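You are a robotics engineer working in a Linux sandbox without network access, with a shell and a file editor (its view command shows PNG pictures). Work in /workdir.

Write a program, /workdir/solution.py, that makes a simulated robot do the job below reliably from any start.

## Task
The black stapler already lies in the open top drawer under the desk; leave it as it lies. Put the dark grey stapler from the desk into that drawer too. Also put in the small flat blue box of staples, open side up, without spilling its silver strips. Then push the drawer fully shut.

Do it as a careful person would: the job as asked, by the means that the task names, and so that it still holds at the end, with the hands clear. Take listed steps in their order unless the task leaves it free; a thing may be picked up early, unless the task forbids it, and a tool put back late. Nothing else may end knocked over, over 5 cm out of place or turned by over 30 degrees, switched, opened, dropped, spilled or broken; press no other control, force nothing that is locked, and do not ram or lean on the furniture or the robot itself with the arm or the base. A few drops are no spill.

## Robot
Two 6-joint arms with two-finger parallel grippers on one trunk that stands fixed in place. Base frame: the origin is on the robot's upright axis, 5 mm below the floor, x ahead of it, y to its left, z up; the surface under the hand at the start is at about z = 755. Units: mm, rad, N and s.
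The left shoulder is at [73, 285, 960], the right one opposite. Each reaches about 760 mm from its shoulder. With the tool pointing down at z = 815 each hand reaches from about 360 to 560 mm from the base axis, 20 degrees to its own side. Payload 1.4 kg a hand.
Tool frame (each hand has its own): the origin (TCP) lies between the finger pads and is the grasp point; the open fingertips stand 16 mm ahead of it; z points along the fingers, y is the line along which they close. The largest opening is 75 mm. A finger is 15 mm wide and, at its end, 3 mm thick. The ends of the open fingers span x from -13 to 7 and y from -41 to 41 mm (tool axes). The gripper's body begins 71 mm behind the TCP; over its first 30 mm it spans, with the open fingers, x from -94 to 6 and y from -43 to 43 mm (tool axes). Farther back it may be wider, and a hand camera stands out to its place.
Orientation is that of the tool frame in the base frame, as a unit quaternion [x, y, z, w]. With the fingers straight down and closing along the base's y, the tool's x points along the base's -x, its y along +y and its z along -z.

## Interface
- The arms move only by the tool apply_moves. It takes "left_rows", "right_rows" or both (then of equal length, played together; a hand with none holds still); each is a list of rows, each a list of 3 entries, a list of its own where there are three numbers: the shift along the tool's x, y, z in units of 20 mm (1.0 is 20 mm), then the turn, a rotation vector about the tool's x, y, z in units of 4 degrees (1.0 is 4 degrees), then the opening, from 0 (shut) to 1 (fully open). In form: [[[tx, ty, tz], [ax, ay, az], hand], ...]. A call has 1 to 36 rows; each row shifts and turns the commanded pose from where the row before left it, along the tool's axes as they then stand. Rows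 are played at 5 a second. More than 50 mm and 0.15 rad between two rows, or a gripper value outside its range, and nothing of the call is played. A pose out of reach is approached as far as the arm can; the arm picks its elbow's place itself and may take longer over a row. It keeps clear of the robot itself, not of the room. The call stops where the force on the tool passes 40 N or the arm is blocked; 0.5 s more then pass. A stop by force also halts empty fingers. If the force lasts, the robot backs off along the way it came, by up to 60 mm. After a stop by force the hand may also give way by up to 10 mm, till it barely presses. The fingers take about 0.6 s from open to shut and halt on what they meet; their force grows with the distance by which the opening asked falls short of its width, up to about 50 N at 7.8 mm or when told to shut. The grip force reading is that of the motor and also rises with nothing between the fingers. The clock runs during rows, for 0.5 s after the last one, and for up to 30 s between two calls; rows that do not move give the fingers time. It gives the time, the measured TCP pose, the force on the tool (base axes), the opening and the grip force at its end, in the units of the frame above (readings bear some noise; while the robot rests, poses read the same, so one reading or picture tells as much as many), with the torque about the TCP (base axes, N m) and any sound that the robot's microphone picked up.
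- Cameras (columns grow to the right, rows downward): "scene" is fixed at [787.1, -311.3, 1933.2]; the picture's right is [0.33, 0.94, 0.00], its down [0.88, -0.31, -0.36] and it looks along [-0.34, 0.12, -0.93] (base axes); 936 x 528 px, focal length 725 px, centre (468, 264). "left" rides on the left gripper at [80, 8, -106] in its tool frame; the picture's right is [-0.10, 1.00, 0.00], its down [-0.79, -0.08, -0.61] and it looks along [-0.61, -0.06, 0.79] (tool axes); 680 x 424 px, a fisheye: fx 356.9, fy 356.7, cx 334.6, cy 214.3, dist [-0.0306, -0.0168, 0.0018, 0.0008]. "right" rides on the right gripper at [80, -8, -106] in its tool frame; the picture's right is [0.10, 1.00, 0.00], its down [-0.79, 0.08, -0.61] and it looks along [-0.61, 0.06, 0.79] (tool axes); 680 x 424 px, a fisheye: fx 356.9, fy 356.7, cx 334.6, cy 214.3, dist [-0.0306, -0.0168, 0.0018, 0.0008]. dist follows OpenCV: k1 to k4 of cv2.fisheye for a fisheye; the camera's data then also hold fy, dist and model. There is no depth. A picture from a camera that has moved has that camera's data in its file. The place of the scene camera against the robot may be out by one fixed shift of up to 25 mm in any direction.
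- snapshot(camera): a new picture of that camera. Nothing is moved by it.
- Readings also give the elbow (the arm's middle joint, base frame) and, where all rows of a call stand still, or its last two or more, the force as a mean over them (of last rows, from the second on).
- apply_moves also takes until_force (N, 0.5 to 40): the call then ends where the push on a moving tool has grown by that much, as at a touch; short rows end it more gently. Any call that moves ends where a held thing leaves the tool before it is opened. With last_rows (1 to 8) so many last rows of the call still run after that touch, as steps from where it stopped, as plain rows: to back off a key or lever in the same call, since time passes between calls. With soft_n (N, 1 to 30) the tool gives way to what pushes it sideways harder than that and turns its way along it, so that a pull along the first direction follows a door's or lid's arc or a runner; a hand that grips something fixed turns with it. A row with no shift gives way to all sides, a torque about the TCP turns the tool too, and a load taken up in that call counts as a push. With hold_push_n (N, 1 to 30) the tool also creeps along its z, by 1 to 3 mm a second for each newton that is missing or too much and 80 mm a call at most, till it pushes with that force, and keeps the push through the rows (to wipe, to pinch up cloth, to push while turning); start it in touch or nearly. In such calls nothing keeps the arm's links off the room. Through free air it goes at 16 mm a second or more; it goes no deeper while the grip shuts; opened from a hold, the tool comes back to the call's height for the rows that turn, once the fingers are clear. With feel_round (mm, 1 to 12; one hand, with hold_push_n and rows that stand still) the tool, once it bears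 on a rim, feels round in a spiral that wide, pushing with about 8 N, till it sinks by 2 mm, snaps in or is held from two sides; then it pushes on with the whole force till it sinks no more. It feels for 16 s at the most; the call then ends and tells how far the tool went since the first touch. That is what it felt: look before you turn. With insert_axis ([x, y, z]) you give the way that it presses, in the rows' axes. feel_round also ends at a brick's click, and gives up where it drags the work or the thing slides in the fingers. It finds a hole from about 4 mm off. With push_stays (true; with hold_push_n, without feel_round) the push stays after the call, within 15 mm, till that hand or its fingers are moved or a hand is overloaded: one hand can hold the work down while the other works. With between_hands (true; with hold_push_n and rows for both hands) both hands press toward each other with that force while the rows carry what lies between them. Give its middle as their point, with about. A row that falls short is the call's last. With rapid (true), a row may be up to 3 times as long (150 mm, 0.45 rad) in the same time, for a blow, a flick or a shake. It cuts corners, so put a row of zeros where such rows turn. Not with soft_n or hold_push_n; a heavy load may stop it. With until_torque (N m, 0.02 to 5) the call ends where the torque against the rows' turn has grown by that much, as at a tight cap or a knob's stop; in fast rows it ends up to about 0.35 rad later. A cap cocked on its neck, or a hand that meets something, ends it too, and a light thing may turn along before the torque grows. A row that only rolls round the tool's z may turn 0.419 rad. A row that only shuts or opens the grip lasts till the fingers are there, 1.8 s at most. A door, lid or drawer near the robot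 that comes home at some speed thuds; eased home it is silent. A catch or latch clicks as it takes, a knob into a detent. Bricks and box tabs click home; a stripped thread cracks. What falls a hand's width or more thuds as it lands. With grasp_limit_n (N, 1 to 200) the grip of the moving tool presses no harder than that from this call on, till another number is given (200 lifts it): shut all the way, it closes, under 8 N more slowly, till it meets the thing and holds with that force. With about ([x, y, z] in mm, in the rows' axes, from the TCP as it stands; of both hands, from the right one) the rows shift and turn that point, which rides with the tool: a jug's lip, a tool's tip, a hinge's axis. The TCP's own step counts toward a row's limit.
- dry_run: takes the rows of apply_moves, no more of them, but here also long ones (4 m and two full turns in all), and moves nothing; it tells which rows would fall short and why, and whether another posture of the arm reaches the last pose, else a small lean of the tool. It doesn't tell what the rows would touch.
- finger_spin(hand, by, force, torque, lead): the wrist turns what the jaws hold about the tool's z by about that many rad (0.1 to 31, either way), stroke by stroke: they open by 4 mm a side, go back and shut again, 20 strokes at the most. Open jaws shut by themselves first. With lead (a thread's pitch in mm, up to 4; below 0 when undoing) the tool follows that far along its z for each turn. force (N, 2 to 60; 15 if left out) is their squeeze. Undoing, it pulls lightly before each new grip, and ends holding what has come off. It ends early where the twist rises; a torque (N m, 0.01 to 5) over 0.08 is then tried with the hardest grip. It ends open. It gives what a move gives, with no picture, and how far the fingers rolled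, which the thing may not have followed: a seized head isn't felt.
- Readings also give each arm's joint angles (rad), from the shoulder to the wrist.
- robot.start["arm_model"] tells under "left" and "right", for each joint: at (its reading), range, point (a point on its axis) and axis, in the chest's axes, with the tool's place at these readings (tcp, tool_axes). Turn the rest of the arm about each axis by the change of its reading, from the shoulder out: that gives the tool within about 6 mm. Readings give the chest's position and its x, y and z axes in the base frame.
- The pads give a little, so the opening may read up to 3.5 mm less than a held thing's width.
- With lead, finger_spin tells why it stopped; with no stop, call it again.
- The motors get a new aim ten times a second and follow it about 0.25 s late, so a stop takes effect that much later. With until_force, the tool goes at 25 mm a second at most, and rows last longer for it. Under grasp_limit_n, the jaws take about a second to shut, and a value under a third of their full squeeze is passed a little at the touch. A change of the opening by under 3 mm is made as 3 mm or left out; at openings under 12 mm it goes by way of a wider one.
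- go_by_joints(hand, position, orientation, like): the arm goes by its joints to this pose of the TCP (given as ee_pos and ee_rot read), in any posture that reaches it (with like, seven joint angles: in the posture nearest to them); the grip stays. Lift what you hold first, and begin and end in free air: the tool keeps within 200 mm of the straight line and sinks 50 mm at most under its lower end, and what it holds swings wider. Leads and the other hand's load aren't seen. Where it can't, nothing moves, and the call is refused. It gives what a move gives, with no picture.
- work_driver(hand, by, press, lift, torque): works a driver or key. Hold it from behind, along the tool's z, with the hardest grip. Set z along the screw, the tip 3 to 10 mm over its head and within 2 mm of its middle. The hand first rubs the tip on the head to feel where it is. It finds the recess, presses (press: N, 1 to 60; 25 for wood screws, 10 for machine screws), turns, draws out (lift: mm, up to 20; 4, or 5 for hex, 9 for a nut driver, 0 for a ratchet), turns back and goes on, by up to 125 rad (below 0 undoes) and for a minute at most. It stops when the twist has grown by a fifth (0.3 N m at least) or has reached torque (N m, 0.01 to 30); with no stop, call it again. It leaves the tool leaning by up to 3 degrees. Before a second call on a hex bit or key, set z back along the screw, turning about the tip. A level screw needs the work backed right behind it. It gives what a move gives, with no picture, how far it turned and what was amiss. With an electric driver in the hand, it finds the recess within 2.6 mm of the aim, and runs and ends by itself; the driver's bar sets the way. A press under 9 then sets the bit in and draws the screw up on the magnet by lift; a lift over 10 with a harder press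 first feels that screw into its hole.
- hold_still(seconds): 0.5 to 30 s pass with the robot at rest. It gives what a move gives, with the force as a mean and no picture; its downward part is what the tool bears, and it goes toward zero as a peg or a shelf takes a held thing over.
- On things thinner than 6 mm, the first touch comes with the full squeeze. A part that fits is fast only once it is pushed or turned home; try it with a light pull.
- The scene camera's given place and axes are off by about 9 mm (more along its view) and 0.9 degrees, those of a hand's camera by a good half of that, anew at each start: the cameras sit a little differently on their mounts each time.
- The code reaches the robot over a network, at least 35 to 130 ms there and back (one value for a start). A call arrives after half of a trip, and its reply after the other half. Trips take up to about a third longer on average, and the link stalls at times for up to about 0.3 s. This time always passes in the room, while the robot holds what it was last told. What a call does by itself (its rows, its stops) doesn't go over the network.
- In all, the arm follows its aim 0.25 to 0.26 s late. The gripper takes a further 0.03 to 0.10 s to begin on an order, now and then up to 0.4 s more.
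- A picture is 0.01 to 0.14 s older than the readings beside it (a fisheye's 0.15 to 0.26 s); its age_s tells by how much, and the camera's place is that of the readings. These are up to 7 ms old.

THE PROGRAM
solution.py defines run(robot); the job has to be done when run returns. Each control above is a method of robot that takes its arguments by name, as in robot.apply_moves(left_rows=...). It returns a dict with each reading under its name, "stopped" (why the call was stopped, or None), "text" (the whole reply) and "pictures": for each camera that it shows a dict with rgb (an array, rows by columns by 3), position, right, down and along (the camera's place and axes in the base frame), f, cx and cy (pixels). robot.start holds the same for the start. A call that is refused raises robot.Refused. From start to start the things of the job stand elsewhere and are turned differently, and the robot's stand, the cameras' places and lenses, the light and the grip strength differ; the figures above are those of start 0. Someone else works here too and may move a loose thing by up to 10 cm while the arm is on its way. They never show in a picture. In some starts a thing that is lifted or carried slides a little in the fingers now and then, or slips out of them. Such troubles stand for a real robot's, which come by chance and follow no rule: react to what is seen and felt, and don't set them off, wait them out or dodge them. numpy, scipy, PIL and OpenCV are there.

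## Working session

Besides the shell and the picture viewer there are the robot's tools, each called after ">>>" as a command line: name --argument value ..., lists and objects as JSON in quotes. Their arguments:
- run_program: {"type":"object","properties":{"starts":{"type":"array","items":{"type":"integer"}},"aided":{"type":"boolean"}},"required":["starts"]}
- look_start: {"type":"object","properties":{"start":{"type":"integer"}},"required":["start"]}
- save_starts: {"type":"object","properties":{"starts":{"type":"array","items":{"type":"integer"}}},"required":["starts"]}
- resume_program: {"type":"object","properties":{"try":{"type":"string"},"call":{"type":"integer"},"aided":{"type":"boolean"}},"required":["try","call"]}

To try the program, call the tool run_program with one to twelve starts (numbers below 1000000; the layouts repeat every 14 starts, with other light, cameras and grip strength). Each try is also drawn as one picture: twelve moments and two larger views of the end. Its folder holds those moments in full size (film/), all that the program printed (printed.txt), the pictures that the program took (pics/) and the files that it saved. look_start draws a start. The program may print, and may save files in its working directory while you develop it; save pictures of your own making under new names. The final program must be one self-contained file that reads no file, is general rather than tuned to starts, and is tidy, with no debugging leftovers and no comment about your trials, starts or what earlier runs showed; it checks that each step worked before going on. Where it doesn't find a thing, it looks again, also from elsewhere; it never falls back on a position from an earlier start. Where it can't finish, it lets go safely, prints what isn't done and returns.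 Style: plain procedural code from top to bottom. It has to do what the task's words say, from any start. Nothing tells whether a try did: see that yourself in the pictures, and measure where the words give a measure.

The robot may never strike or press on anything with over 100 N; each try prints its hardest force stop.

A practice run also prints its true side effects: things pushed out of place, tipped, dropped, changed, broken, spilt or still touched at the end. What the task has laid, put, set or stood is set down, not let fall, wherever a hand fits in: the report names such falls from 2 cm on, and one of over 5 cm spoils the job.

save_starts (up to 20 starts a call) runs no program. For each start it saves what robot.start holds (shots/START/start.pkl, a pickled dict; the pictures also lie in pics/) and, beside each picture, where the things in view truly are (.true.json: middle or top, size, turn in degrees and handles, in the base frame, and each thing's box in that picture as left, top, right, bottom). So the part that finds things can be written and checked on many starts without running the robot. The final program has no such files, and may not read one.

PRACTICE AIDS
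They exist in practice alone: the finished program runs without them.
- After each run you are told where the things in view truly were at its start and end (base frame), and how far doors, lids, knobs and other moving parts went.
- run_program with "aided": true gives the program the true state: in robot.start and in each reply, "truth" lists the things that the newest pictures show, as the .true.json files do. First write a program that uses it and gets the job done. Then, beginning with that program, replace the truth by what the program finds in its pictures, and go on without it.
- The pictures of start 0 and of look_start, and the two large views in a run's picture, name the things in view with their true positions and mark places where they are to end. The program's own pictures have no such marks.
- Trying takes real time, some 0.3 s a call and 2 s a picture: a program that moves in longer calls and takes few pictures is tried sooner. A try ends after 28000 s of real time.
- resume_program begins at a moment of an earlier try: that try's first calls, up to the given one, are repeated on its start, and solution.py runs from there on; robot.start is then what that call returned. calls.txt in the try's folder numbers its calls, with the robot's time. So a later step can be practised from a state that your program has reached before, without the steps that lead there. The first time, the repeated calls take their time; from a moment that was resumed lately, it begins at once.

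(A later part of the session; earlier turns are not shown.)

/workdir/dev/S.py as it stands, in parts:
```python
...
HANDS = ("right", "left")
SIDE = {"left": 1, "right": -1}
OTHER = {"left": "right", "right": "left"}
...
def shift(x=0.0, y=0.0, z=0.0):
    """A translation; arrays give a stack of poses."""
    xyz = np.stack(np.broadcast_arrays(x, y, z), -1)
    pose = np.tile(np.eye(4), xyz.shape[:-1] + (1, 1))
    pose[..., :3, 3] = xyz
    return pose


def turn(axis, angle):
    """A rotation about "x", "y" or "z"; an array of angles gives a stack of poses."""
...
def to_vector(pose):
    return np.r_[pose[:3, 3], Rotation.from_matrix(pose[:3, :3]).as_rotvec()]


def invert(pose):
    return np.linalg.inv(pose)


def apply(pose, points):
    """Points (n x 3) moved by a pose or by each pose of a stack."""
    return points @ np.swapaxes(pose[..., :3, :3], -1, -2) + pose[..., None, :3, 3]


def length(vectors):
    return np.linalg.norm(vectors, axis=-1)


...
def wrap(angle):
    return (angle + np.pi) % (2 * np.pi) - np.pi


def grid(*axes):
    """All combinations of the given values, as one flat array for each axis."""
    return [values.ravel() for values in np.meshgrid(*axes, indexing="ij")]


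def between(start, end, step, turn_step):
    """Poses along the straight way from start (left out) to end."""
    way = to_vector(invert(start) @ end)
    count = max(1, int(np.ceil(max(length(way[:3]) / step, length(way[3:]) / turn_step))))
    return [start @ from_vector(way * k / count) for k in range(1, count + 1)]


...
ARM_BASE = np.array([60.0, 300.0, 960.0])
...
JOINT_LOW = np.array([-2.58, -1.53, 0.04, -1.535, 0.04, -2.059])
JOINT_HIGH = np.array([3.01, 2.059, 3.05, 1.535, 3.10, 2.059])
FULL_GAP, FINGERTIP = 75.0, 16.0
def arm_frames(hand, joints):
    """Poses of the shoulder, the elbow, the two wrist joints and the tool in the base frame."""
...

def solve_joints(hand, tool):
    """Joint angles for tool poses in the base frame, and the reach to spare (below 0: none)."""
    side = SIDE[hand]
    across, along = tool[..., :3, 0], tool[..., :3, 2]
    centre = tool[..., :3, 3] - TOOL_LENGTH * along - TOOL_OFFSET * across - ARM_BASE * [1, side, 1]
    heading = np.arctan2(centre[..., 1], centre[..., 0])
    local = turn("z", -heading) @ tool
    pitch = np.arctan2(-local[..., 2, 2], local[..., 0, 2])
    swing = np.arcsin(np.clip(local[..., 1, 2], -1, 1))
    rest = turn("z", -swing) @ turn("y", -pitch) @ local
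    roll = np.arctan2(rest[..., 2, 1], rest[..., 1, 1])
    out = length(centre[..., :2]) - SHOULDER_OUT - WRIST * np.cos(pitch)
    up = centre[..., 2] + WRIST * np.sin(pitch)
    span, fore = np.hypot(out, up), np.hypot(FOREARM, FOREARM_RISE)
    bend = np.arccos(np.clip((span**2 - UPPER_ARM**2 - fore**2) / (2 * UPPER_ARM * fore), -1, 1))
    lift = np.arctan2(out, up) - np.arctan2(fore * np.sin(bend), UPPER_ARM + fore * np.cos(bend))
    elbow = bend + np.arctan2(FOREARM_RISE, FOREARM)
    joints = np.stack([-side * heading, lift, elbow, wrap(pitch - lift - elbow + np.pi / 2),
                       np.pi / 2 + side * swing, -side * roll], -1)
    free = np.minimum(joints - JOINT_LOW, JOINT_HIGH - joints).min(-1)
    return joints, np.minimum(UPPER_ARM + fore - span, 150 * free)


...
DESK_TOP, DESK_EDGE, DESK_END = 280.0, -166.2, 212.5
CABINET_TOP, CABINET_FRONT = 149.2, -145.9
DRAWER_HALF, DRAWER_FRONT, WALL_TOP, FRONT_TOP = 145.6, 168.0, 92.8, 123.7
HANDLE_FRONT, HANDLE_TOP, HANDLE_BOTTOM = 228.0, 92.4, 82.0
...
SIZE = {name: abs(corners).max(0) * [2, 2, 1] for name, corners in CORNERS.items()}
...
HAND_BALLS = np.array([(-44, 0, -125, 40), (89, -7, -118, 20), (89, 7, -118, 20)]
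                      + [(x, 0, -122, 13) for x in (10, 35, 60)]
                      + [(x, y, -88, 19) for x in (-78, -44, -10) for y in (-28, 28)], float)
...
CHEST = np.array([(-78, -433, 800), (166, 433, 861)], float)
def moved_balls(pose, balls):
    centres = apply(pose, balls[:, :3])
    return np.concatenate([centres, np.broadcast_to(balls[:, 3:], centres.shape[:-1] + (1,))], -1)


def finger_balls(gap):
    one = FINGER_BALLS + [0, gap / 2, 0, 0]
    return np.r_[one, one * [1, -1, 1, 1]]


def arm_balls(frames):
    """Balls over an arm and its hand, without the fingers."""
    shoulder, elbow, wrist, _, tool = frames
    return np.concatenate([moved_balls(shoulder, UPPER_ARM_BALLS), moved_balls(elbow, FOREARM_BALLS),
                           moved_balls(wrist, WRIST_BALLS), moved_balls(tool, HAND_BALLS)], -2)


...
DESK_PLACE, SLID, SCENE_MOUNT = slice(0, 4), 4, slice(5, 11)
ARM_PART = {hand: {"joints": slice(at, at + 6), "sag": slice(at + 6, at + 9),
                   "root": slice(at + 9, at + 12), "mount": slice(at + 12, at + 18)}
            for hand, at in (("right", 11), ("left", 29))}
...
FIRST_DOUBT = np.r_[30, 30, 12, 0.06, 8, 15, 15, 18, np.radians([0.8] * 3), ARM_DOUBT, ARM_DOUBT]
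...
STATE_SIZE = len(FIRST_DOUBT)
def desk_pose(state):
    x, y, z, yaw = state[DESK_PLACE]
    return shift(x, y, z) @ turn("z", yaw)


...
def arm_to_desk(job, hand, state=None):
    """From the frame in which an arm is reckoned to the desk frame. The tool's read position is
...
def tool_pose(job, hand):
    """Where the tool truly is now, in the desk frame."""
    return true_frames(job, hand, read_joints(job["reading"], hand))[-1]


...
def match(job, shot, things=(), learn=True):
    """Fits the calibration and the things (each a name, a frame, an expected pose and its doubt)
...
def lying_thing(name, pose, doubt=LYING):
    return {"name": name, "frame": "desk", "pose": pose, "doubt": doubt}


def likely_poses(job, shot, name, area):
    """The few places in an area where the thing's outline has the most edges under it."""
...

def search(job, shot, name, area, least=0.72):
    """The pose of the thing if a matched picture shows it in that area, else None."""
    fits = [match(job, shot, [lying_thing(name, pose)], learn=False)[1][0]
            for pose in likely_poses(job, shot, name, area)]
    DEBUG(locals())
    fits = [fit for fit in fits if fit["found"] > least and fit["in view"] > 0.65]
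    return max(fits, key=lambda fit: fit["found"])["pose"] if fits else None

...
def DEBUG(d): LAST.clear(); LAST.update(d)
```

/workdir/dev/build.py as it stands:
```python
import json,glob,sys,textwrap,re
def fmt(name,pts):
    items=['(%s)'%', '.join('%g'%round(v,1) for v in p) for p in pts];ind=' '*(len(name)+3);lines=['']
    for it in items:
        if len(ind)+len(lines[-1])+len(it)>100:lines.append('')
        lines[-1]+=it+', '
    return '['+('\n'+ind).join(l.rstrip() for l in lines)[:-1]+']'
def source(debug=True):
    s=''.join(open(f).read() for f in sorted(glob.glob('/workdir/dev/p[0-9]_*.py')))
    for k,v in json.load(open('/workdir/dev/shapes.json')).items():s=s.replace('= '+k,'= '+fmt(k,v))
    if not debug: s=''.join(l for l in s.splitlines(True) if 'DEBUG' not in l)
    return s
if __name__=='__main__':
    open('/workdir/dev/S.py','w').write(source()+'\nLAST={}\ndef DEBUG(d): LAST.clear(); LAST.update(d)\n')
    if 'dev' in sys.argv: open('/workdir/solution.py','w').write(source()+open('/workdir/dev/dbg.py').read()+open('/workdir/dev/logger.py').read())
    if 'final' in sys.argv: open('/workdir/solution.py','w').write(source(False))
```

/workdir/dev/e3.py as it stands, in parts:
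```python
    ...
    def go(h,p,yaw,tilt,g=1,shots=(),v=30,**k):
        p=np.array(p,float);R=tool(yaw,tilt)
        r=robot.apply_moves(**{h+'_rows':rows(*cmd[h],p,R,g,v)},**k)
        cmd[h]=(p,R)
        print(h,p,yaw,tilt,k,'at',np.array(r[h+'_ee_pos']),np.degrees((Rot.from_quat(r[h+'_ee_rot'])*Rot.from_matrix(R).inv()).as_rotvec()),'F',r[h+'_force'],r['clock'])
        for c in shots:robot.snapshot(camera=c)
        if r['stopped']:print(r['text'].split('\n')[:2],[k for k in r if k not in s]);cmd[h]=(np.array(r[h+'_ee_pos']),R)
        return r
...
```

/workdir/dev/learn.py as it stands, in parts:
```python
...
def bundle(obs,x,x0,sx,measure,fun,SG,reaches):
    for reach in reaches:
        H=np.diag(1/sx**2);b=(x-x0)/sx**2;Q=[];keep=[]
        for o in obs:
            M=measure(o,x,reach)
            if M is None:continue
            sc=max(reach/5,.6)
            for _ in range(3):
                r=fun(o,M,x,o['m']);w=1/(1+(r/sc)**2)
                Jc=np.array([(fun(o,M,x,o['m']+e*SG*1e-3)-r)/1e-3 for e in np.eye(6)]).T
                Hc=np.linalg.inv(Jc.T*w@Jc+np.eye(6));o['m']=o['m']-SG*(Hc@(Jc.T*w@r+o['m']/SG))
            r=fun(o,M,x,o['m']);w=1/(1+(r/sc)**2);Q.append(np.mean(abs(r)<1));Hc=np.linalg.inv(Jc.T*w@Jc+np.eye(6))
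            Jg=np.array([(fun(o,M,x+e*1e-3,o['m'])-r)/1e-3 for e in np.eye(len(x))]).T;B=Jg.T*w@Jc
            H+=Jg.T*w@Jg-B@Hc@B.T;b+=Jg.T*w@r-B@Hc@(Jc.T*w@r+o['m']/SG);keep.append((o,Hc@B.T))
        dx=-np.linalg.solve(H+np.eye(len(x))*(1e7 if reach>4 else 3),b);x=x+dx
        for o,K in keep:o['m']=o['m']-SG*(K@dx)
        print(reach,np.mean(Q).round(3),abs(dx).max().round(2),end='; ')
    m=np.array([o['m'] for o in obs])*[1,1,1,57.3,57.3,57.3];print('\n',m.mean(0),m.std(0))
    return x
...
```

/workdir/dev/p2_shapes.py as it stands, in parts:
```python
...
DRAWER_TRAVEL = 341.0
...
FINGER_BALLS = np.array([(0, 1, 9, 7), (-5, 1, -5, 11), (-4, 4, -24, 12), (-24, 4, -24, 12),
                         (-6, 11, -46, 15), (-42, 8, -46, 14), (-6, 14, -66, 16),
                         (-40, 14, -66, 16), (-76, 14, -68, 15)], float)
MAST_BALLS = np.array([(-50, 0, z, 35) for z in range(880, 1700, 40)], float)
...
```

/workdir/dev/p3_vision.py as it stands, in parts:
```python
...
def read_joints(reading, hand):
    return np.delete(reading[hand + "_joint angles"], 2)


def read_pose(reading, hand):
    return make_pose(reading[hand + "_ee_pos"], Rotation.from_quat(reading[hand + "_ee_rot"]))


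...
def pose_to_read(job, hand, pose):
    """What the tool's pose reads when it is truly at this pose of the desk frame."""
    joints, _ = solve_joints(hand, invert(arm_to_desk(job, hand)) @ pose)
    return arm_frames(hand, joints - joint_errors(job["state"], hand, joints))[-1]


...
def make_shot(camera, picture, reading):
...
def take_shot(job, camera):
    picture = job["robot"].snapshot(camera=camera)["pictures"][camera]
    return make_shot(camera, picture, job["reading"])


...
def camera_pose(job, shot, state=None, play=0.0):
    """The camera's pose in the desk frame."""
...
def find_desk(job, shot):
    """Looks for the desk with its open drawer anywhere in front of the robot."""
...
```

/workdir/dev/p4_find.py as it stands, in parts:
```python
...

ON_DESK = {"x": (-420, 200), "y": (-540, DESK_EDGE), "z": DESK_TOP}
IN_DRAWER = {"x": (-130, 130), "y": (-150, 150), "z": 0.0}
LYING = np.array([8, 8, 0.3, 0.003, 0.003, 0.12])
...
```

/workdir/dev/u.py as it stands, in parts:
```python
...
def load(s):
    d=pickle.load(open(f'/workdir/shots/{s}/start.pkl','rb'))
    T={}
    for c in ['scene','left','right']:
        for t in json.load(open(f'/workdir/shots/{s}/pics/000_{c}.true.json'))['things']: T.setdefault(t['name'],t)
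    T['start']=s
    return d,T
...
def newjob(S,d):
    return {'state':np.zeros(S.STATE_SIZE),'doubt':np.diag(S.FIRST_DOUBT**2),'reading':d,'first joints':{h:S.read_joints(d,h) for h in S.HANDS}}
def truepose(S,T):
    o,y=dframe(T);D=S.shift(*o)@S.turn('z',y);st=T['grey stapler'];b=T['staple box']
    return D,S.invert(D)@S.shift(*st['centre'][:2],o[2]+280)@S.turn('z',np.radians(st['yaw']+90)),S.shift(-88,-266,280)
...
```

```bash
cd /workdir/dev; python3 - <<'E'
s=open('p1_base.py').read()
s=s.replace('''def solve_joints(hand, tool):
    """Joint angles for tool poses in the base frame, and the reach to spare (below 0: none)."""''','''def solve_joints(hand, tool, errors=0.0):
    """Joint angles for tool poses in the base frame, and the reach to spare (below 0: none).
    The errors of the joints' readings shift their ranges."""''')
s=s.replace("np.minimum(joints - JOINT_LOW, JOINT_HIGH - joints).min(-1)","np.minimum(joints - errors - JOINT_LOW, JOINT_HIGH + errors - joints).min(-1)")
open('p1_base.py','w').write(s)
s=open('p4_find.py').read()
a=s.index('def search(')
s=s[:a]+'''def search(job, shot, name, area, expected=None):
    """The pose of the thing if a matched picture shows it in that area, else None."""
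    guesses = likely_poses(job, shot, name, area) + ([] if expected is None else [expected])
    fits = [match(job, shot, [lying_thing(name, pose)], learn=False)[1][0] for pose in guesses]
    DEBUG(locals())
    fits = [fit for fit in fits if fit["found"] > LEAST_FOUND[name] and fit["in view"] > 0.6]
    return max(fits, key=lambda fit: fit["found"])["pose"] if fits else None
'''
s=s.replace("LYING = ",'LEAST_FOUND = {"stapler": 0.7, "box": 0.84, "black stapler": 0.45}\nLYING = ')
open('p4_find.py','w').write(s)
E
cat > p5_plan.py <<'E'


# ---------------------------------------------------------------- room for the arm

# A stance is a tool pose whose fingers close along a level line: x, y, z in the desk frame, the
# yaw of the way the hand faces, and the tilt of the fingers from straight down toward that way.
UP = np.array([0, 0, 1.0, 0, 0])
AMPLE = 45.0


def stance_pose(stance):
    x, y, z, yaw, tilt = np.moveaxis(stance, -1, 0)
    return shift(x, y, z) @ turn("z", yaw) @ turn("y", np.pi - tilt)


def yaw_of(pose):
    return np.arctan2(-pose[..., 0, 1], pose[..., 1, 1])


def stance_of(pose):
    level = turn("z", -yaw_of(pose)) @ pose
    tilt = np.arctan2(level[..., 0, 2], -level[..., 2, 2])
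    return np.concatenate([pose[..., :3, 3], np.stack([yaw_of(pose), tilt], -1)], -1)


def stance_now(job, hand):
    return stance_of(tool_pose(job, hand))


def obstacle(x, y, z, pose=np.eye(4)):
    """A box, as the way from the desk frame to its middle and its half sizes."""
    low, high = np.array([x, y, z], float).T
    return invert(pose @ shift(*(low + high) / 2)), (high - low) / 2


def thing_obstacle(name, pose):
    grow = 20 if name == "black stapler" else 0
    x, y, z = SIZE[name] / [2, 2, 1] + grow
    return obstacle((-x, x), (-y, y), (0, z), pose)


def drawer_obstacles(slid):
    pose = shift(y=-slid)
    return [obstacle((-158, -DRAWER_HALF), (-200, 180), (-20, WALL_TOP), pose),
            obstacle((DRAWER_HALF, 160), (-200, 180), (-20, WALL_TOP), pose),
            obstacle((-200, 204), (DRAWER_FRONT, 195), (-26, FRONT_TOP), pose),
            obstacle((-170, -136), (135, 245), (90, 126), pose)]


def handle_obstacle(slid):
    return obstacle((-86, 78), (195, HANDLE_FRONT), (HANDLE_BOTTOM, HANDLE_TOP), shift(y=-slid))


def fixed_obstacles(job):
    """The cabinet, the wall, the back of the desk, the chair and the robot's chest."""
    return [obstacle((-200, 205), (-700, CABINET_FRONT), (-500, CABINET_TOP)),
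            obstacle((250, 600), (-900, 900), (-500, 1500)),
            obstacle((-900, 250), (-1200, -640), (0, 900)),
            obstacle((-900, 250), (300, 900), (-500, 0)),
            obstacle((-900, 250), (660, 1200), (0, 480)),
            obstacle(CHEST[:, 0], CHEST[:, 1], (0, CHEST[1, 2]), invert(desk_pose(job["state"])))]


def surfaces(job):
    """The desk top and the drawer's floor, which fingertips and things may touch."""
    return [obstacle((-900, 250), (-900, DESK_EDGE), (210, DESK_TOP)),
            obstacle((-158, 160), (-200, 180), (-200, 0), shift(y=-job["state"][SLID]))]


def obstacles(job, but=None):
    """All that nothing may touch, but for one of the things."""
    slid = job["state"][SLID]
    things = [thing_obstacle(name, pose) for name, pose in job["things"].items() if name != but]
    return fixed_obstacles(job) + drawer_obstacles(slid) + [handle_obstacle(slid)] + things


def clearance(balls, boxes):
    """Each ball's distance from the nearest box, up to an ample one."""
    flat = balls.reshape(-1, 4)
    free = np.full(len(flat), AMPLE)
    for to_box, half in boxes:
        outside = abs(apply(to_box, flat[:, :3])) - half
        farthest = np.maximum(np.maximum(outside[:, 0], outside[:, 1]), outside[:, 2])
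        near = np.flatnonzero(farthest - flat[:, 3] < free)
        distance = length(np.maximum(outside[near], 0)) + np.minimum(farthest[near], 0)
        free[near] = np.minimum(free[near], distance - flat[near, 3])
    return free.reshape(balls.shape[:-1])


def thing_balls(name):
    x, y, z = SIZE[name]
    return np.transpose(grid(np.linspace(-x / 2, x / 2, int(x / 30) + 2),
                             np.linspace(-y / 2, y / 2, int(y / 50) + 2), (2, z - 2), (1,)))


def reach(job, hand, stances):
    """The arm's joint angles at these stances, and its reach to spare."""
    tools = invert(arm_to_desk(job, hand)) @ stance_pose(stances)
    return solve_joints(hand, tools, job["state"][ARM_PART[hand]["joints"]])


def covered_arm(job, hand, joints):
    to_desk = arm_to_desk(job, hand)
    return arm_balls([to_desk @ frame for frame in arm_frames(hand, joints)])


def risk(free):
    """What a clearance costs in a plan: 100 at a touch and next to nothing at 25 mm."""
    return 100 * np.exp(-np.maximum(free, -50) / 5)


def stance_risks(job, hand, stances, gap, boxes):
    """The risk of standing at each stance, from the arm's limits and from what is around it."""
    joints, spare = reach(job, hand, stances)
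    risks, good = np.full(len(stances), np.inf), spare > 2
    arm = clearance(covered_arm(job, hand, joints[good]), boxes + surfaces(job))
    fingers = clearance(moved_balls(stance_pose(stances[good]), finger_balls(gap)), boxes)
    risks[good] = risk(1.5 * spare[good]) + risk(arm.min(-1)) + risk(fingers.min(-1))
    return risks


def plan_way(job, hand, end):
    """A smooth way of stances from where the tool is: the straight line, bent to keep clear."""
    ends = np.array([stance_now(job, hand), end])
    out = ends[:, :2] - apply(arm_to_desk(job, hand), ARM_BASE[None] * [1, SIDE[hand], 1])[:, :2]
    heading = np.arctan2(out[:, 1], out[:, 0])
    ends[:, 3] = heading + wrap(ends[:, 3] - heading)
    shares = (1 - np.cos(np.linspace(0, np.pi, 33)))[:, None] / 2
    line, waves = ends[0] + shares * (ends[1] - ends[0]), np.sin(np.pi * shares * [1, 2, 3])
    held = job["held"]
    boxes = obstacles(job) + surfaces(job)
    own = finger_balls(job["reading"][hand + "_finger_gap"] if held else FULL_GAP * job["opening"][hand])
    if held:
        own = np.r_[own, moved_balls(held["pose"], thing_balls(held["name"]))]
    random = np.random.default_rng(0)
    best = mean = np.zeros((3, 5))
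    spread = np.outer([1, 0.6, 0.3], [60, 60, 70, 0.3, 0 if held else 0.15])
    for _ in range(9):
        bends = np.r_[[best, mean], mean + spread * random.standard_normal((70, 3, 5))]
        ways = line + waves @ bends
        joints, spare = reach(job, hand, ways)
        balls = np.concatenate([covered_arm(job, hand, joints), moved_balls(stance_pose(ways), own)], -2)
        free = np.concatenate([clearance(balls, boxes), 3 * spare[..., None]], -1)
        steps = length(np.diff(ways, axis=1, prepend=ways[:, :1]) * [1, 1, 1, 100, 100])
        gone = steps.cumsum(1)[..., None]
        wanted = np.minimum(np.minimum(free[:, :1] + gone / 4, free[:, -1:] + (gone[:, -1:] - gone) / 4), 32)
        lack = np.maximum(wanted - free, 0).max(-1)
        over_floor = np.clip(np.minimum(-110 - ways[..., 0], ways[..., 1] - DESK_EDGE + 35), 0, 60)
        costs = (steps * (1 + lack / 4 + bool(held) * over_floor / 20)).sum(1) + 30 * lack.max(1)
        order = np.argsort(costs)
        best, mean, spread = bends[order[0]], bends[order[:9]].mean(0), (spread + 2 * bends[order[:9]].std(0)) / 3
        if costs[0] < 1.02 * length((ends[1] - ends[0]) * [1, 1, 1, 100, 100]) + 1:
            break
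    DEBUG(locals())
    return line + waves @ best


# ---------------------------------------------------------------- where and how to put a thing

DRAWER_ROOM = {"x": (-DRAWER_HALF, DRAWER_HALF), "y": (CABINET_FRONT, DRAWER_FRONT), "z": 0.0, "step": 11}
DESK_ROOM = {"x": (-420, 200), "y": (-450, DESK_EDGE + 8), "z": DESK_TOP, "step": 18}
RELEASE_GAP = {"stapler": 60.0, "box": FULL_GAP}
RELAY_COST = 25.0


def grasps_of(name):
    """The ways to hold a thing across its width, as the hand, its pose on the thing and a cost."""
    offsets, heights = ((0, -24, 24), (21, 34)) if name == "stapler" else ((0, -15, 15), (FINGERTIP,))
    return [{"hand": hand, "pose": stance_pose(np.array([offset, 0, height, 0, np.radians(tilt)])),
             "cost": abs(offset) / 4 + (height - heights[0]) / 2 + (tilt / 12)**2}
            for hand, offset, height, tilt in itertools.product(HANDS, offsets, heights, range(-12, 31, 6))]


def free_places(job, name, room):
    """Poses at which the thing fits into a room, and the risk of each."""
    x, y, yaw = grid(np.arange(*room["x"], room["step"]), np.arange(*room["y"], room["step"]),
                     np.radians(np.arange(0, 180, 15)))
    poses = shift(x, y, room["z"]) @ turn("z", yaw)
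    balls = moved_balls(poses, thing_balls(name))
    low, high = np.transpose([room["x"], room["y"]])
    free = np.minimum(np.minimum(balls[..., :2] - low, high - balls[..., :2]).min(-1),
                      clearance(balls, obstacles(job, name))).min(-1)
    return poses[free > 8], risk(free[free > 8])


def both_ways(poses):
    return np.array([poses, poses @ turn("z", np.pi)])


def holding_risks(job, name, grasps, poses, gap):
    """The risk of each grasp on the thing at each pose, taken from either end: 2 x poses x grasps."""
    boxes, poses = obstacles(job, name), both_ways(poses).reshape(-1, 4, 4)
    risks = [stance_risks(job, grasp["hand"], stance_of(poses @ grasp["pose"]), gap, boxes) for grasp in grasps]
    return np.transpose(risks).reshape(2, -1, len(grasps))


def routes_into_drawer(job, name, relay):
    """The best route to each part of the drawer. With relay, a route may lead over a spot on the
    desk where the thing is taken anew, by either hand. A route names its first move."""
    grasps, now = grasps_of(name), job["things"][name]
    costs = np.array([grasp["cost"] for grasp in grasps])
    at_start = holding_risks(job, name, grasps, now[None], FULL_GAP)[:, 0]
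    taking = having = at_start.min(0) + costs
    if relay:
        spots, spot_risks = free_places(job, name, DESK_ROOM)
        at_spot = holding_risks(job, name, grasps, spots, FULL_GAP)
        bringing = taking + at_spot.min(0) + spot_risks[:, None]
        retaking = bringing.min(1, keepdims=True) + at_spot.min(0) + costs + RELAY_COST
        having = np.minimum(taking, retaking.min(0))
    places, place_risks = free_places(job, name, DRAWER_ROOM)
    useful = np.flatnonzero(having < having.min() + 60)
    if len(useful) == 0 or len(places) == 0:
        return []
    at_place = holding_risks(job, name, [grasps[k] for k in useful], places, RELEASE_GAP[name])
    totals = having[useful] + at_place + place_risks[:, None]
    routes, ends = {}, both_ways(places)
    for way, place in sorted(np.argwhere(totals.min(2) < 300).tolist(), key=lambda at: totals[tuple(at)].min()):
        first = last = useful[totals[way, place].argmin()]
        goal = end = ends[way, place]
        part = (*(end[:2, 3] // 22), yaw_of(end) // 0.5)
        if part in routes:
            continue
        if having[last] < taking[last]:
            spot = retaking[:, last].argmin()
            first = bringing[spot].argmin()
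            goal = both_ways(spots[spot])[at_spot[:, spot, first].argmin()]
        flip = turn("z", np.pi * at_start[:, first].argmin())
        routes[part] = {"risk": totals[way, place].min(), "end": end, "last tool": end @ grasps[last]["pose"],
                        "hand": grasps[first]["hand"], "grasp": flip @ grasps[first]["pose"], "goal": goal @ flip}
    return list(routes.values())


def plan_move(job, name):
    """The next move of a thing. The stapler's place is chosen so that the box gets a good one too."""
    best = None
    for relay in (False, True):
        routes = routes_into_drawer(job, name, relay)
        box_to_come = name == "stapler" and lies_on_desk(job, "box")
        later = routes_into_drawer(job, "box", relay) if box_to_come else []
        if box_to_come and not later and not relay:
            continue
        if later:
            risks, ends, tools = (np.array([route[key] for route in later]) for key in ("risk", "end", "last tool"))
            balls = np.concatenate([moved_balls(ends, thing_balls("box")),
                                    moved_balls(tools, np.r_[finger_balls(FULL_GAP), HAND_BALLS])], 1)
            for route in routes:
                free = clearance(balls, [thing_obstacle(name, route["end"])]).min(1)
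                route["risk"] += (risks + risk(free - 6)).min()
        best = min(routes, key=lambda route: route["risk"], default=None)
        DEBUG(locals())
        if best and best["risk"] < RELAY_COST + 10:
            break
    return best


def lies_on_desk(job, name):
    return name in job["things"] and job["things"][name][2, 3] > CABINET_TOP
E
cat > t_plan.py <<'E'
from u import *
import S,time,sys
from multiprocessing import Pool
np.set_printoptions(precision=0)
deg=np.array([1,1,1,57.3,57.3])
def one(s):
    d,T=load(s);job=newjob(S,d);D,st,bx=truepose(S,T);job['state'][:4]=*D[:3,3],S.yaw_of(D)
    job['things']={'stapler':st,'box':bx,'black stapler':S.shift(73,-17)@S.turn('z',-np.pi/2)};out=''
    for n in('stapler','box'):
        while S.lies_on_desk(job,n):
            t=time.time();m=S.plan_move(job,n)
            if m is None:out+=f'{s} {n} NONE\n';break
            out+=f"{s} {n} {m['hand']} risk {m['risk']:.0f} grasp {S.stance_of(m['grasp'])*deg} goal {S.stance_of(m['goal']@m['grasp'])*deg} t {time.time()-t:.0f}\n";job['things'][n]=m['goal']
    return out
print(''.join(Pool(2).map(one,[int(a) for a in sys.argv[1:]] or range(14),1)))
E
python3 build.py; OMP_NUM_THREADS=1 python3 t_plan.py
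```

```text
0 stapler right risk 18 grasp [  0.   0.  34. 180.   0.] goal [-58. -69.  34.  -0.   0.] t 1
0 box right risk 4 grasp [ 0.  0. 16. -0. 12.] goal [-58.  19.  16.  90.  12.] t 0
1 stapler right risk 25 grasp [  0.   0.  34. 180.   0.] goal [-58. -69.  34.  -0.   0.] t 1
1 box right risk 6 grasp [ 0.  0. 16. -0. 18.] goal [-58.  19.  16.  90.  18.] t 0
2 stapler right risk 18 grasp [  0.   0.  21. 180.   6.] goal [-58. -58.  21.  -0.   6.] t 1
2 box right risk 6 grasp [ 0.  0. 16. -0. 18.] goal [-58.  30.  16.  90.  18.] t 0
3 stapler right risk 18 grasp [ 24.  -0.  21. 180.  18.] goal [-82.  74.  21.  -0.  18.] t 1
3 box right risk 3 grasp [ 0.  0. 16. -0.  0.] goal [-58. -25.  16. -90.   0.] t 0
4 stapler left risk 34 grasp [ 24.  -0.  34. 180.  30.] goal [-82.  63.  34.  -0.  30.] t 1
4 box right risk 6 grasp [ 0.  0. 16. -0. 12.] goal [-80. -47.  16.  -0.  12.] t 0
5 stapler NONE
5 box right risk 3 grasp [ 0.  0. 16. -0.  0.] goal [-80. -47.  16.  -0.   0.] t 1
6 stapler left risk 39 grasp [-24.   0.  34.  -0.  30.] goal [-82.  63.  34.  -0.  30.] t 4
6 box right risk 13 grasp [ 0.  0. 16. -0. 18.] goal [-80. -58.  16.  -0.  18.] t 0
7 stapler right risk 15 grasp [  0.   0.  34. 180.   0.] goal [-58. -58.  34.  -0.   0.] t 1
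7 box right risk 2 grasp [ 0.  0. 16. -0.  6.] goal [-58.  41.  16.  75.   6.] t 0
8 stapler right risk 20 grasp [  0.   0.  21. 180.   6.] goal [-58. -69.  21.  -0.   6.] t 1
8 box right risk 7 grasp [ 0.  0. 16. -0. 18.] goal [-58.  19.  16.  90.  18.] t 0
9 stapler right risk 16 grasp [  0.   0.  21. 180.   6.] goal [-58. -58.  21.  -0.   6.] t 2
9 box right risk 6 grasp [ 0.  0. 16. -0. 18.] goal [-58.  30.  16.  90.  18.] t 0
10 stapler right risk 16 grasp [  0.   0.  21. 180.   6.] goal [-58. -58.  21.  -0.   6.] t 2
10 box right risk 5 grasp [ 0.  0. 16. -0. 18.] goal [-58.  41.  16.  90.  18.] t 0
11 stapler right risk 25 grasp [  0.   0.  21. 180.   6.] goal [-58. -69.  21.  -0.   6.] t 1
11 box right risk 10 grasp [-15.   0.  16.  -0.  12.] goal [-95.  41.  16.  -0.  12.] t 0
12 stapler right risk 65 grasp [-24.   0.  34.  -0.  30.] goal [-82. -58.  34.  -0.  30.] t 4
12 box right risk 35 grasp [ 0.  0. 16. -0. 18.] goal [-240. -234.  296.  -90.   18.] t 2
12 box left risk 6 grasp [ 0.  0. 16. -0. 24.] goal [ -47.   52.   16. -150.   24.] t 0
13 stapler right risk 32 grasp [-24.   0.  21. 180.  -6.] goal [-58. -23.  21.  90.  -6.] t 1
13 box right risk 13 grasp [ 0.  0. 16. -0. 18.] goal [-47.  85.  16.  90.  18.] t 0
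```

```bash
cd /workdir/dev; python3 - <<'E'
s=open('p2_shapes.py').read()
s=s.replace('''(-6, 11, -46, 15), (-42, 8, -46, 14), (-6, 14, -66, 16),
                         (-40, 14, -66, 16), (-76, 14, -68, 15)], float)''','''(-5, 7, -43, 14), (-42, 6, -44, 13), (-6, 10, -62, 15),
                         (-40, 10, -62, 15), (-76, 10, -64, 15)], float)''')
open('p2_shapes.py','w').write(s)
s=open('p5_plan.py').read()
a=s.index('# A stance is');b=s.index('def stance_now')
s=s[:a]+'''# A stance is a tool pose as six numbers: x, y and z in the desk frame, the yaw of the way that the
# hand faces, the tilt of the fingers from straight down toward that way, and a lean to the side.
UP = np.array([0, 0, 1.0, 0, 0, 0])
STANCE_SCALE = np.array([1, 1, 1, 150, 150, 150])
AMPLE = 45.0


def stance_pose(stance):
    x, y, z, yaw, tilt, lean = np.moveaxis(stance, -1, 0)
    return shift(x, y, z) @ turn("z", yaw) @ turn("x", lean) @ turn("y", np.pi - tilt)


def yaw_of(pose):
    return np.arctan2(-pose[..., 0, 1], pose[..., 1, 1])


def stance_of(pose):
    tilt, lean = np.arctan2(-pose[..., 2, 0], -pose[..., 2, 2]), np.arcsin(np.clip(pose[..., 2, 1], -1, 1))
    return np.concatenate([pose[..., :3, 3], np.stack([yaw_of(pose), tilt, lean], -1)], -1)


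def above(stance, height):
    """The stance drawn back upward, in the plane between its fingers."""
    return stance + height * np.r_[(turn("z", stance[3]) @ turn("x", stance[5]))[:3, 2], 0, 0, 0]


'''+s[b:]
s=s.replace("[1, 1, 1, 100, 100]","STANCE_SCALE").replace("0 if held else 0.15])","0 if held else 0.15, 0])").replace("(3, 5)","(3, 6)").replace("(70, 3, 5)","(70, 3, 6)")
s=s.replace('RELEASE_GAP = {"stapler": 60.0,','OPEN_GAP = {"stapler": 66.0,').replace("np.radians(tilt)]))","np.radians(tilt), 0]))")
a=s.index('def holding_risks');b=s.index('def routes_into')
s=s[:a]+'''def holding_risks(job, name, grasps, poses):
    """The risk of each grasp (last axis) on the thing at each of a stack of poses."""
    boxes, flat = obstacles(job, name), poses.reshape(-1, 4, 4)
    risks = [stance_risks(job, grasp["hand"], stance_of(flat @ grasp["pose"]), OPEN_GAP[name], boxes)
             for grasp in grasps]
    return np.transpose(risks).reshape(poses.shape[:-2] + (len(grasps),))


def ways_to_take(job, name, grasps):
    """For each grasp the least risk of taking the thing where it lies, the end to take it from and
    how to lean the hand for it. A stapler that is taken with a lean rolls into line as it is gripped."""
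    flips, leans = grid((0, np.pi), np.radians((0, -12, 12, -22, 22) if name == "stapler" else (0,)))
    middle = shift(z=0.65 * SIZE[name][2])
    flips, leaned = turn("z", flips), middle @ turn("x", leans) @ invert(middle)
    risks = holding_risks(job, name, grasps, job["things"][name] @ leaned @ flips) + 30 * abs(leans)[:, None]
    tips = np.array([(3, side * OPEN_GAP[name] / 2, FINGERTIP) for side in (1, -1)])
    for k, grasp in enumerate(grasps):
        risks[(leans != 0) & (apply(leaned @ grasp["pose"], tips)[..., 2].min(1) < 3), k] = np.inf
    return risks.min(0), flips[risks.argmin(0)], leaned[risks.argmin(0)]


'''+s[b:]
s=s.replace('''    grasps, now = grasps_of(name), job["things"][name]
''','''    grasps = grasps_of(name)
''').replace('''    at_start = holding_risks(job, name, grasps, now[None], FULL_GAP)[:, 0]
    taking = having = at_start.min(0) + costs
''','''    at_start, flips, leans = ways_to_take(job, name, grasps)
    taking = having = at_start + costs
''').replace("grasps, spots, FULL_GAP)","grasps, both_ways(spots))").replace("places, RELEASE_GAP[name])","both_ways(places))")
a=s.index('        flip = turn("z", np.pi * at_start');b=s.index('    return list(routes.values())')
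s=s[:a]+'''        routes[part] = {"risk": totals[way, place].min(), "end": end, "last tool": end @ grasps[last]["pose"],
                        "hand": grasps[first]["hand"], "grasp": flips[first] @ grasps[first]["pose"],
                        "lean": leans[first], "goal": goal @ flips[first]}
'''+s[b:]
open('p5_plan.py','w').write(s)
s=open('t_plan.py').read().replace('57.3,57.3]','57.3,57.3,57.3]').replace("S.stance_of(m['grasp'])","S.stance_of(m['lean']@m['grasp'])");open('t_plan.py','w').write(s)
E
cat > p6_move.py <<'E'


# ---------------------------------------------------------------- moving

def play(job, hand, poses, **options):
    """Sends a hand's aim through these poses of the base frame. False if the robot stopped."""
    for at in range(0, len(poses), 36):
        part = poses[at:at + 36]
        steps = [to_vector(invert(last) @ pose) for last, pose in zip([job["aim"][hand]] + part, part)]
        rows = [[(step[:3] / 20).tolist(), (np.degrees(step[3:]) / 4).tolist(), job["opening"][hand]]
                for step in steps]
        job["reading"] = job["robot"].apply_moves(**{hand + "_rows": rows}, **options)
        if job["reading"]["stopped"]:
            job["aim"][hand] = read_pose(job["reading"], hand)
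            return False
        job["aim"][hand] = part[-1]
    return True


def set_fingers(job, hand, gap, rows=1, **options):
    job["opening"][hand] = gap / FULL_GAP
    play(job, hand, [job["aim"][hand]] * rows, **options)


def finger_gap(job, hand):
    return job["reading"][hand + "_finger_gap"]


def travel(job, hand, stance):
    """Takes a hand through free air to a stance. False if it did not get there."""
    pace = 20 if job["held"] else 32
    way = plan_way(job, hand, stance)
    gone = np.r_[0, length(np.diff(way, axis=0) * STANCE_SCALE * [1, 1, 1, 2, 2, 2]).cumsum()]
    count = int(gone[-1] / pace) + 4
    speeds = np.minimum(np.minimum(np.arange(1, count + 1), np.arange(count, 0, -1)), 4)
    marks = gone[-1] * speeds.cumsum() / speeds.sum()
    poses = [job["aim"][hand]]
    for point in np.transpose([np.interp(marks, gone, column) for column in way.T]):
        poses += between(poses[-1], pose_to_read(job, hand, stance_pose(point)), 45, 0.14)
    arrived = play(job, hand, poses[1:]) and length(error_to(job, hand, stance)[:3]) < 30
    if not arrived:
        job["aim"][hand] = read_pose(job["reading"], hand)
    DEBUG(locals())
    return arrived


def error_to(job, hand, stance):
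    """How far a stance lies ahead of, beside and above the tool, and by what angles it differs."""
    error = stance - stance_now(job, hand)
    return np.r_[error[:3] @ turn("z", stance[3])[:3, :3], wrap(error[3:])]


def steer(job, hand, stance, step=10, **options):
    """Straight to a stance, allowing for the lag with which the soft arm follows its aim just now."""
    lag = invert(read_pose(job["reading"], hand)) @ job["aim"][hand]
    aim = pose_to_read(job, hand, stance_pose(stance)) @ lag
    return play(job, hand, between(job["aim"][hand], aim, step, 0.06), **options)


def settle(job, hand, stance, sideways):
    """Steers till the tool is at a stance, within a given distance along the fingers' closing line."""
    for _ in range(6):
        if (abs(error_to(job, hand, stance)) < [5, sideways, 4, 0.025, 0.04, 0.03]).all():
            return True
        if not steer(job, hand, stance):
            break
    DEBUG(locals())
    return False


def nudge(job, hand, move, step=10, **options):
    """Shifts the aim by a vector of the desk frame."""
    aim = shift(*(desk_pose(job["state"])[:3, :3] @ move[:3])) @ job["aim"][hand]
    return play(job, hand, between(job["aim"][hand], aim, step, 0.06), **options)


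def touch_down(job, hand, stance):
    """Lowers the tool in short steps till it rests, and takes the pressure off again.
    Gives how far above the stance it came to rest."""
    steer(job, hand, stance + 6 * UP, step=6)
    stalls = 0
    for _ in range(9):
        before = stance_now(job, hand)[2]
        if not nudge(job, hand, -5 * UP, step=3):
            break
        height = stance_now(job, hand)[2]
        stalls = stalls + 1 if before - height < 1.5 else 0
        if stalls >= (1 if height < stance[2] + 4 else 3):
            break
    nudge(job, hand, (5 * stalls + 2) * UP)
    DEBUG(locals())
    return stance_now(job, hand)[2] - stance[2]


def park(job, hand):
    """Takes a hand up and out to its own side."""
    side = SIDE[hand]
    rest = invert(desk_pose(job["state"])) @ stance_pose(np.array([290, 440 * side, 960, 0.5 * side, 0.1, 0]))
    if length(tool_pose(job, hand)[:3, 3] - rest[:3, 3]) > 50:
        travel(job, hand, stance_of(rest))


# ---------------------------------------------------------------- looking

def look(job, camera, things=()):
    """Takes a picture, calibrates on it and gives it with the fitted things."""
    shot = take_shot(job, camera)
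    shot["quality"], fitted = match(job, shot, things)
    DEBUG(locals())
    return shot, fitted


def go_and_look(job, point, distance=300):
    """Brings the hand camera that gets there best to where it sees a point, and takes a picture."""
    yaw, tilt, farther = grid(np.radians(np.arange(-180, 180, 15)), np.radians((0, 10, 20, 30)), (0, 60, 120, 180))
    poses = shift(*point) @ turn("z", yaw) @ turn("y", np.pi - tilt)
    poses = poses @ shift(0.37 * (distance + farther) - 80, 0, 106 - 0.93 * (distance + farther))
    stances, choices = stance_of(poses), []
    for hand in HANDS:
        costs = (stance_risks(job, hand, stances, FULL_GAP, obstacles(job) + surfaces(job)) + farther / 15
                 + 10 * tilt + 3 * abs(reach(job, hand, stances)[0][:, 5]))
        choices.append((costs.min(), hand, costs.argmin()))
    cost, hand, best = min(choices)
    if cost < 100:
        park(job, OTHER[hand])
        job["opening"][hand] = 1.0
        travel(job, hand, stances[best])
    return look(job, hand)[0]


def pictures_of(job, area):
    """Ever new pictures of an area: first with the arms as they stand, then from elsewhere."""
    for camera in ("scene",) + HANDS:
        yield look(job, camera)[0]
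    for hand in HANDS:
        park(job, hand)
    yield look(job, "scene")[0]
    for x, y in area["lookouts"]:
        yield go_and_look(job, (x, y, area["z"]))
        yield look(job, "scene")[0]


def locate(job, name, area):
    """Looks for a thing in an area till it is found, and notes where it lies."""
    for shot in pictures_of(job, area):
        pose = search(job, shot, name, area)
        if pose is not None:
            job["things"][name] = pose
            return True
    return False
E
cat > p7_job.py <<'E'


# ---------------------------------------------------------------- taking and setting down

GRIP_FORCE = {"stapler": 40, "box": 9}


def is_between_fingers(job, hand, name):
    return -7 < finger_gap(job, hand) - SIZE[name][1] < 4


def see_close(job, hand, name, area):
    """The pose of a thing under the hand, measured from the tool; None if it is not there."""
    shot, (fit,) = look(job, hand, [lying_thing(name, job["things"][name])])
    good = fit["found"] > LEAST_FOUND[name] + 0.05 and fit["in view"] > 0.5
    pose = fit["pose"] if good else search(job, shot, name, area, job["things"][name])
    return None if pose is None else camera_pose(job, shot) @ shot["view"] @ pose


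def has_moved(pose, before):
    """Whether a thing, whose ends may have been taken for each other, lies elsewhere."""
    return length(pose[:2, 3] - before[:2, 3]) > 12 or abs(pose[:3, 0] @ before[:3, 1]) > 0.12


def take(job, name, move):
    """Comes down on a thing, looking at it on the way, grips and lifts it. False if it isn't held."""
    hand, planned = move["hand"], job["things"][name]
    stance = stance_of(planned @ move["lean"] @ move["grasp"])
    park(job, OTHER[hand])
    job["opening"][hand] = OPEN_GAP[name] / FULL_GAP
    clear = SIZE[name][2] + FINGERTIP - move["grasp"][2, 3]
    if not travel(job, hand, above(stance, clear + 50)):
        return False
    for height in (clear + 28, clear + 10, clear + 6):
        pose = see_close(job, hand, name, ON_DESK)
        if pose is None or has_moved(pose, planned):
            steer(job, hand, above(stance, clear + 70))
            note(job, name, pose)
            return False
        pose = max(both_ways(pose), key=lambda way: way[:3, 0] @ planned[:3, 0])
        stance = stance_of(pose @ move["lean"] @ move["grasp"])
        settle(job, hand, above(stance, height), 1.5 if name == "box" else 4)
    if name == "box":
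        down = touch_down(job, hand, stance) < 7
    else:
        steer(job, hand, stance, step=8)
        down = error_to(job, hand, stance)[2] > -8
    if down:
        set_fingers(job, hand, 0, rows=3, grasp_limit_n=GRIP_FORCE[name])
    DEBUG(locals())
    if down and is_between_fingers(job, hand, name):
        job["held"] = {"name": name, "hand": hand, "pose": invert(move["grasp"])}
    else:
        set_fingers(job, hand, OPEN_GAP[name])
    note(job, name, None)
    from_chest = np.r_[invert(desk_pose(job["state"]))[:3, 0], 0, 0, 0]
    lift = above(stance, 35 if job["held"] else clear + 50) - stance + 5 * from_chest
    nudge(job, hand, lift + 12 * UP, step=8)
    return still_held(job)


def note(job, name, pose):
    """Notes where a thing lies, or that this is not known."""
    job["things"].pop(name, None)
    if pose is not None:
        floor = DESK_TOP if pose[2, 3] > CABINET_TOP else 0.0
        job["things"][name] = shift(*pose[:2, 3], floor) @ turn("z", yaw_of(pose))


def still_held(job):
    held = job["held"]
    if held and not is_between_fingers(job, held["hand"], held["name"]):
        print(f"The {held['name']} slipped out of the fingers.")
        job["held"] = None
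    return job["held"] is not None


def set_down(job, goal):
    """Carries the held thing to a pose, lowers it till it rests and lets go. False if it didn't."""
    name, hand = job["held"]["name"], job["held"]["hand"]
    stance = stance_of(goal @ invert(job["held"]["pose"]))
    heights = (WALL_TOP + 35, 75, 30) if goal[2, 3] < CABINET_TOP else (45, 25)
    arrived = travel(job, hand, stance + heights[0] * UP)
    for height in heights:
        if not still_held(job) or not arrived:
            return False
        look(job, hand, [{**job["held"], "frame": "tool", "doubt": np.array([6, 1, 4, 0.02, 0.08, 0.02])}])
        settle(job, hand, stance + height * UP, 5)
    touch_down(job, hand, stance)
    if not still_held(job):
        return False
    set_fingers(job, hand, OPEN_GAP[name], rows=2)
    job["held"] = None
    note(job, name, goal)
    nudge(job, hand, 20 * UP, step=6)
    steer(job, hand, stance + (WALL_TOP + 20) * UP, step=15)
    return True


def stow(job, name):
    """Brings a thing from the desk into the drawer."""
    for _ in range(9):
        if name not in job["things"] and not locate(job, name, ON_DESK):
            return False
        move = plan_move(job, name)
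        if move is None:
            return False
        if take(job, name, move) and set_down(job, move["goal"]):
            look(job, move["hand"], [lying_thing(name, job["things"][name])])
            if not lies_on_desk(job, name):
                return True
        if job["held"]:
            return False
    return False


# ---------------------------------------------------------------- shutting the drawer

PUSH_HEIGHT = HANDLE_BOTTOM - 18
PUSH_START = HANDLE_FRONT + 10
INWARD = np.array([0, -1.0, 0, 0, 0, 0])


def plan_push(job):
    """The hand, its stance at the open drawer's handle, and how far it can push the drawer in."""
    x, yaw, tilt = grid(np.arange(-55, 50, 20), np.radians(np.arange(-150, -25, 10)), np.radians(np.arange(20, 56, 5)))
    stances = np.c_[x, 0 * x + PUSH_START, 0 * x + PUSH_HEIGHT, yaw, tilt, 0 * x]
    costs = abs(x) / 30 + 4 * (yaw + np.pi / 2)**2 + 30 * (tilt - 0.7)**2
    now, choices = job["state"][SLID], []
    for hand in HANDS:
        worst = np.zeros(len(x))
        for slid in np.r_[np.arange(now - 40, DRAWER_TRAVEL - 50, 20), DRAWER_TRAVEL]:
            boxes = fixed_obstacles(job) + drawer_obstacles(max(slid, now))
            worst = np.maximum(worst, stance_risks(job, hand, stances + slid * INWARD, 0, boxes))
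            if slid == DRAWER_TRAVEL:
                worst += risk(reach(job, hand, stances + (slid + 50) * INWARD)[1] + 10)
            if worst.min() < 25 and (slid > now + 30 or slid == DRAWER_TRAVEL):
                choices.append((-slid, (worst + costs).min(), hand, (worst + costs).argmin()))
    if not choices:
        return None
    slid, _, hand, best = min(choices)
    DEBUG(locals())
    return hand, stances[best], -slid


def expect_slid(job, slid, doubt):
    job["state"][SLID] = slid
    job["doubt"][SLID] = job["doubt"][:, SLID] = 0
    job["doubt"][SLID, SLID] = doubt**2


def push_force(job, hand):
    return desk_pose(job["state"])[:3, 1] @ job["reading"][hand + "_force"]


def push_drawer(job, hand, stance, goal):
    start = job["state"][SLID]
    park(job, OTHER[hand])
    set_fingers(job, hand, 0, grasp_limit_n=30)
    if not travel(job, hand, stance + (start - 45) * INWARD):
        return
    look(job, hand)
    for slid in np.r_[np.arange(start - 15, goal - 30, 60), goal - 20]:
        steer(job, hand, stance + slid * INWARD, step=12)
        DEBUG(locals())
    steer(job, hand, stance + goal * INWARD, step=4)
    if goal == DRAWER_TRAVEL:
        for _ in range(12):
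            DEBUG(locals())
            if push_force(job, hand) > 28 or not nudge(job, hand, 7 * INWARD, step=4):
                break
    reached = stance[1] - stance_now(job, hand)[1]
    back = pose_to_read(job, hand, stance_pose(stance + (reached - 50) * INWARD))
    play(job, hand, between(job["aim"][hand], back, 12, 0.06))
    expect_slid(job, min(reached, DRAWER_TRAVEL), 8)
    look(job, hand)
    look(job, "scene")


def shut_drawer(job):
    job["things"] = {name: pose for name, pose in job["things"].items() if lies_on_desk(job, name)}
    for _ in range(4):
        push = plan_push(job)
        if push is None:
            return False
        push_drawer(job, *push)
        if job["state"][SLID] > DRAWER_TRAVEL - 6:
            return True
    return False


# ---------------------------------------------------------------- the job

def do_job(job):
    """Gives what is not done, or None."""
    if not find_desk(job, make_shot("scene", job["reading"]["pictures"]["scene"], job["reading"])):
        return "the desk with its open drawer was not found; nothing is put away"
    for hand in HANDS:
        look(job, hand)
    for name, area in (("stapler", ON_DESK), ("box", ON_DESK), ("black stapler", IN_DRAWER)):
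        if not locate(job, name, area):
            return f"the {name} was not found; nothing is put away"
    if not stow(job, "stapler"):
        return "the grey stapler and the box are not in the drawer, and it is still open"
    if not stow(job, "box"):
        return "the box of staples is not in the drawer, and the drawer is still open"
    if not shut_drawer(job):
        return "the drawer is not fully shut"
    return None


def run(robot):
    start = robot.start
    job = {"robot": robot, "reading": start, "things": {}, "held": None,
           "state": np.zeros(STATE_SIZE), "doubt": np.diag(FIRST_DOUBT**2),
           "first joints": {hand: read_joints(start, hand) for hand in HANDS},
           "aim": {hand: read_pose(start, hand) for hand in HANDS},
           "opening": {hand: 1.0 for hand in HANDS}}
    undone = do_job(job)
    for hand in HANDS:
        park(job, hand)
    print(f"Not done: {undone}." if undone else "Done: both things are in the drawer and it is shut.")
E
python3 - <<'E'
s=open('/workdir/dev/p4_find.py').read()
s=s.replace('"z": DESK_TOP}','"z": DESK_TOP,\n           "lookouts": [(-170, -300), (-200, -420), (-40, -320), (-260, -260), (70, -280)]}').replace('"z": 0.0}','"z": 0.0, "lookouts": [(0, 0), (-40, -60), (-40, 80)]}')
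open('/workdir/dev/p4_find.py','w').write(s)
E
cat > dbg.py <<'E'


import sys as _sys
_deg = np.array([1, 1, 1, 57.3, 57.3, 57.3])
def _p(pose): return None if pose is None else (to_vector(pose) * _deg).round(1).tolist()
def _s(st): return (st * _deg).round(1).tolist()
def DEBUG(L):
    f = _sys._getframe(1).f_code.co_name; job = L.get("job"); n = len(_R.log) - 1
    if f == "look": print(n, "look", L["camera"], "q %.2f slid %.1f" % (L["shot"]["quality"], job["state"][SLID]), [(t["name"], _p(invert(o["pose"]) @ t["pose"]), "%.2f %.2f" % (t["found"], t["in view"])) for t, o in zip(L["fitted"], L["things"])])
    if f == "search": print(n, " search", L["name"], L["shot"]["camera"], [(t["pose"][:3, 3].round().tolist(), "%.2f %.2f" % (t["found"], t["in view"])) for t in sorted(L["fits"], key=lambda t: -t["found"])[:2]])
    if f == "plan_way" and L["lack"][L["order"][0]].max() > 4: print(n, " way lacks %.0f" % L["lack"][L["order"][0]].max(), "min free %.0f" % L["free"][L["order"][0]].min(), np.unravel_index((L["wanted"] - L["free"])[L["order"][0]].argmax(), L["free"].shape[1:]))
    if f == "plan_move":
        b = L["best"]; print(n, "PLAN", L["name"], L["relay"], b and (b["hand"], round(b["risk"]), _s(stance_of(b["lean"] @ b["grasp"])), _s(stance_of(b["goal"] @ b["grasp"]))))
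    if f in ("travel", "settle", "touch_down", "take"): print(n, f, L["hand"], _s(L["stance"]), "err", _s(error_to(job, L["hand"], L["stance"])), "gap", finger_gap(job, L["hand"]), "F", job["reading"][L["hand"] + "_force"])
    if f == "plan_push": print(n, "PUSH", L["hand"], _s(L["stances"][L["best"]]), -L["slid"], "risk %.0f" % L["_"])
    if f in ("push_drawer", "press_home"): print(n, " push", _s(L["stance"] - stance_now(job, L["hand"])), "F %.1f" % push_force(job, L["hand"]))
E
python3 build.py dev; OMP_NUM_THREADS=1 python3 t_plan.py 0 5 13
```

```text
0 stapler right risk 17 grasp [  0.   0.  34. 180.   0.   0.] goal [-58. -69.  34.  -0.   0.   0.] t 1
0 box right risk 3 grasp [ 0.  0. 16. -0. 12.  0.] goal [-58.  19.  16.  90.  12.   0.] t 0
5 stapler right risk 37 grasp [-24.  -1.  34.  -0.  18. -12.] goal [-82.  74.  34.  -0.  18.   0.] t 6
5 box right risk 3 grasp [ 0.  0. 16. -0.  0.  0.] goal [-80. -58.  16.  -0.   0.   0.] t 0
13 stapler right risk 21 grasp [  0.  -1.  34. 180.   6.  12.] goal [-58. -58.  34.  -0.   6.   0.] t 2
13 box right risk 2 grasp [ 0.  0. 16. -0. 12.  0.] goal [-58.  41.  16.  90.  12.   0.] t 0
```

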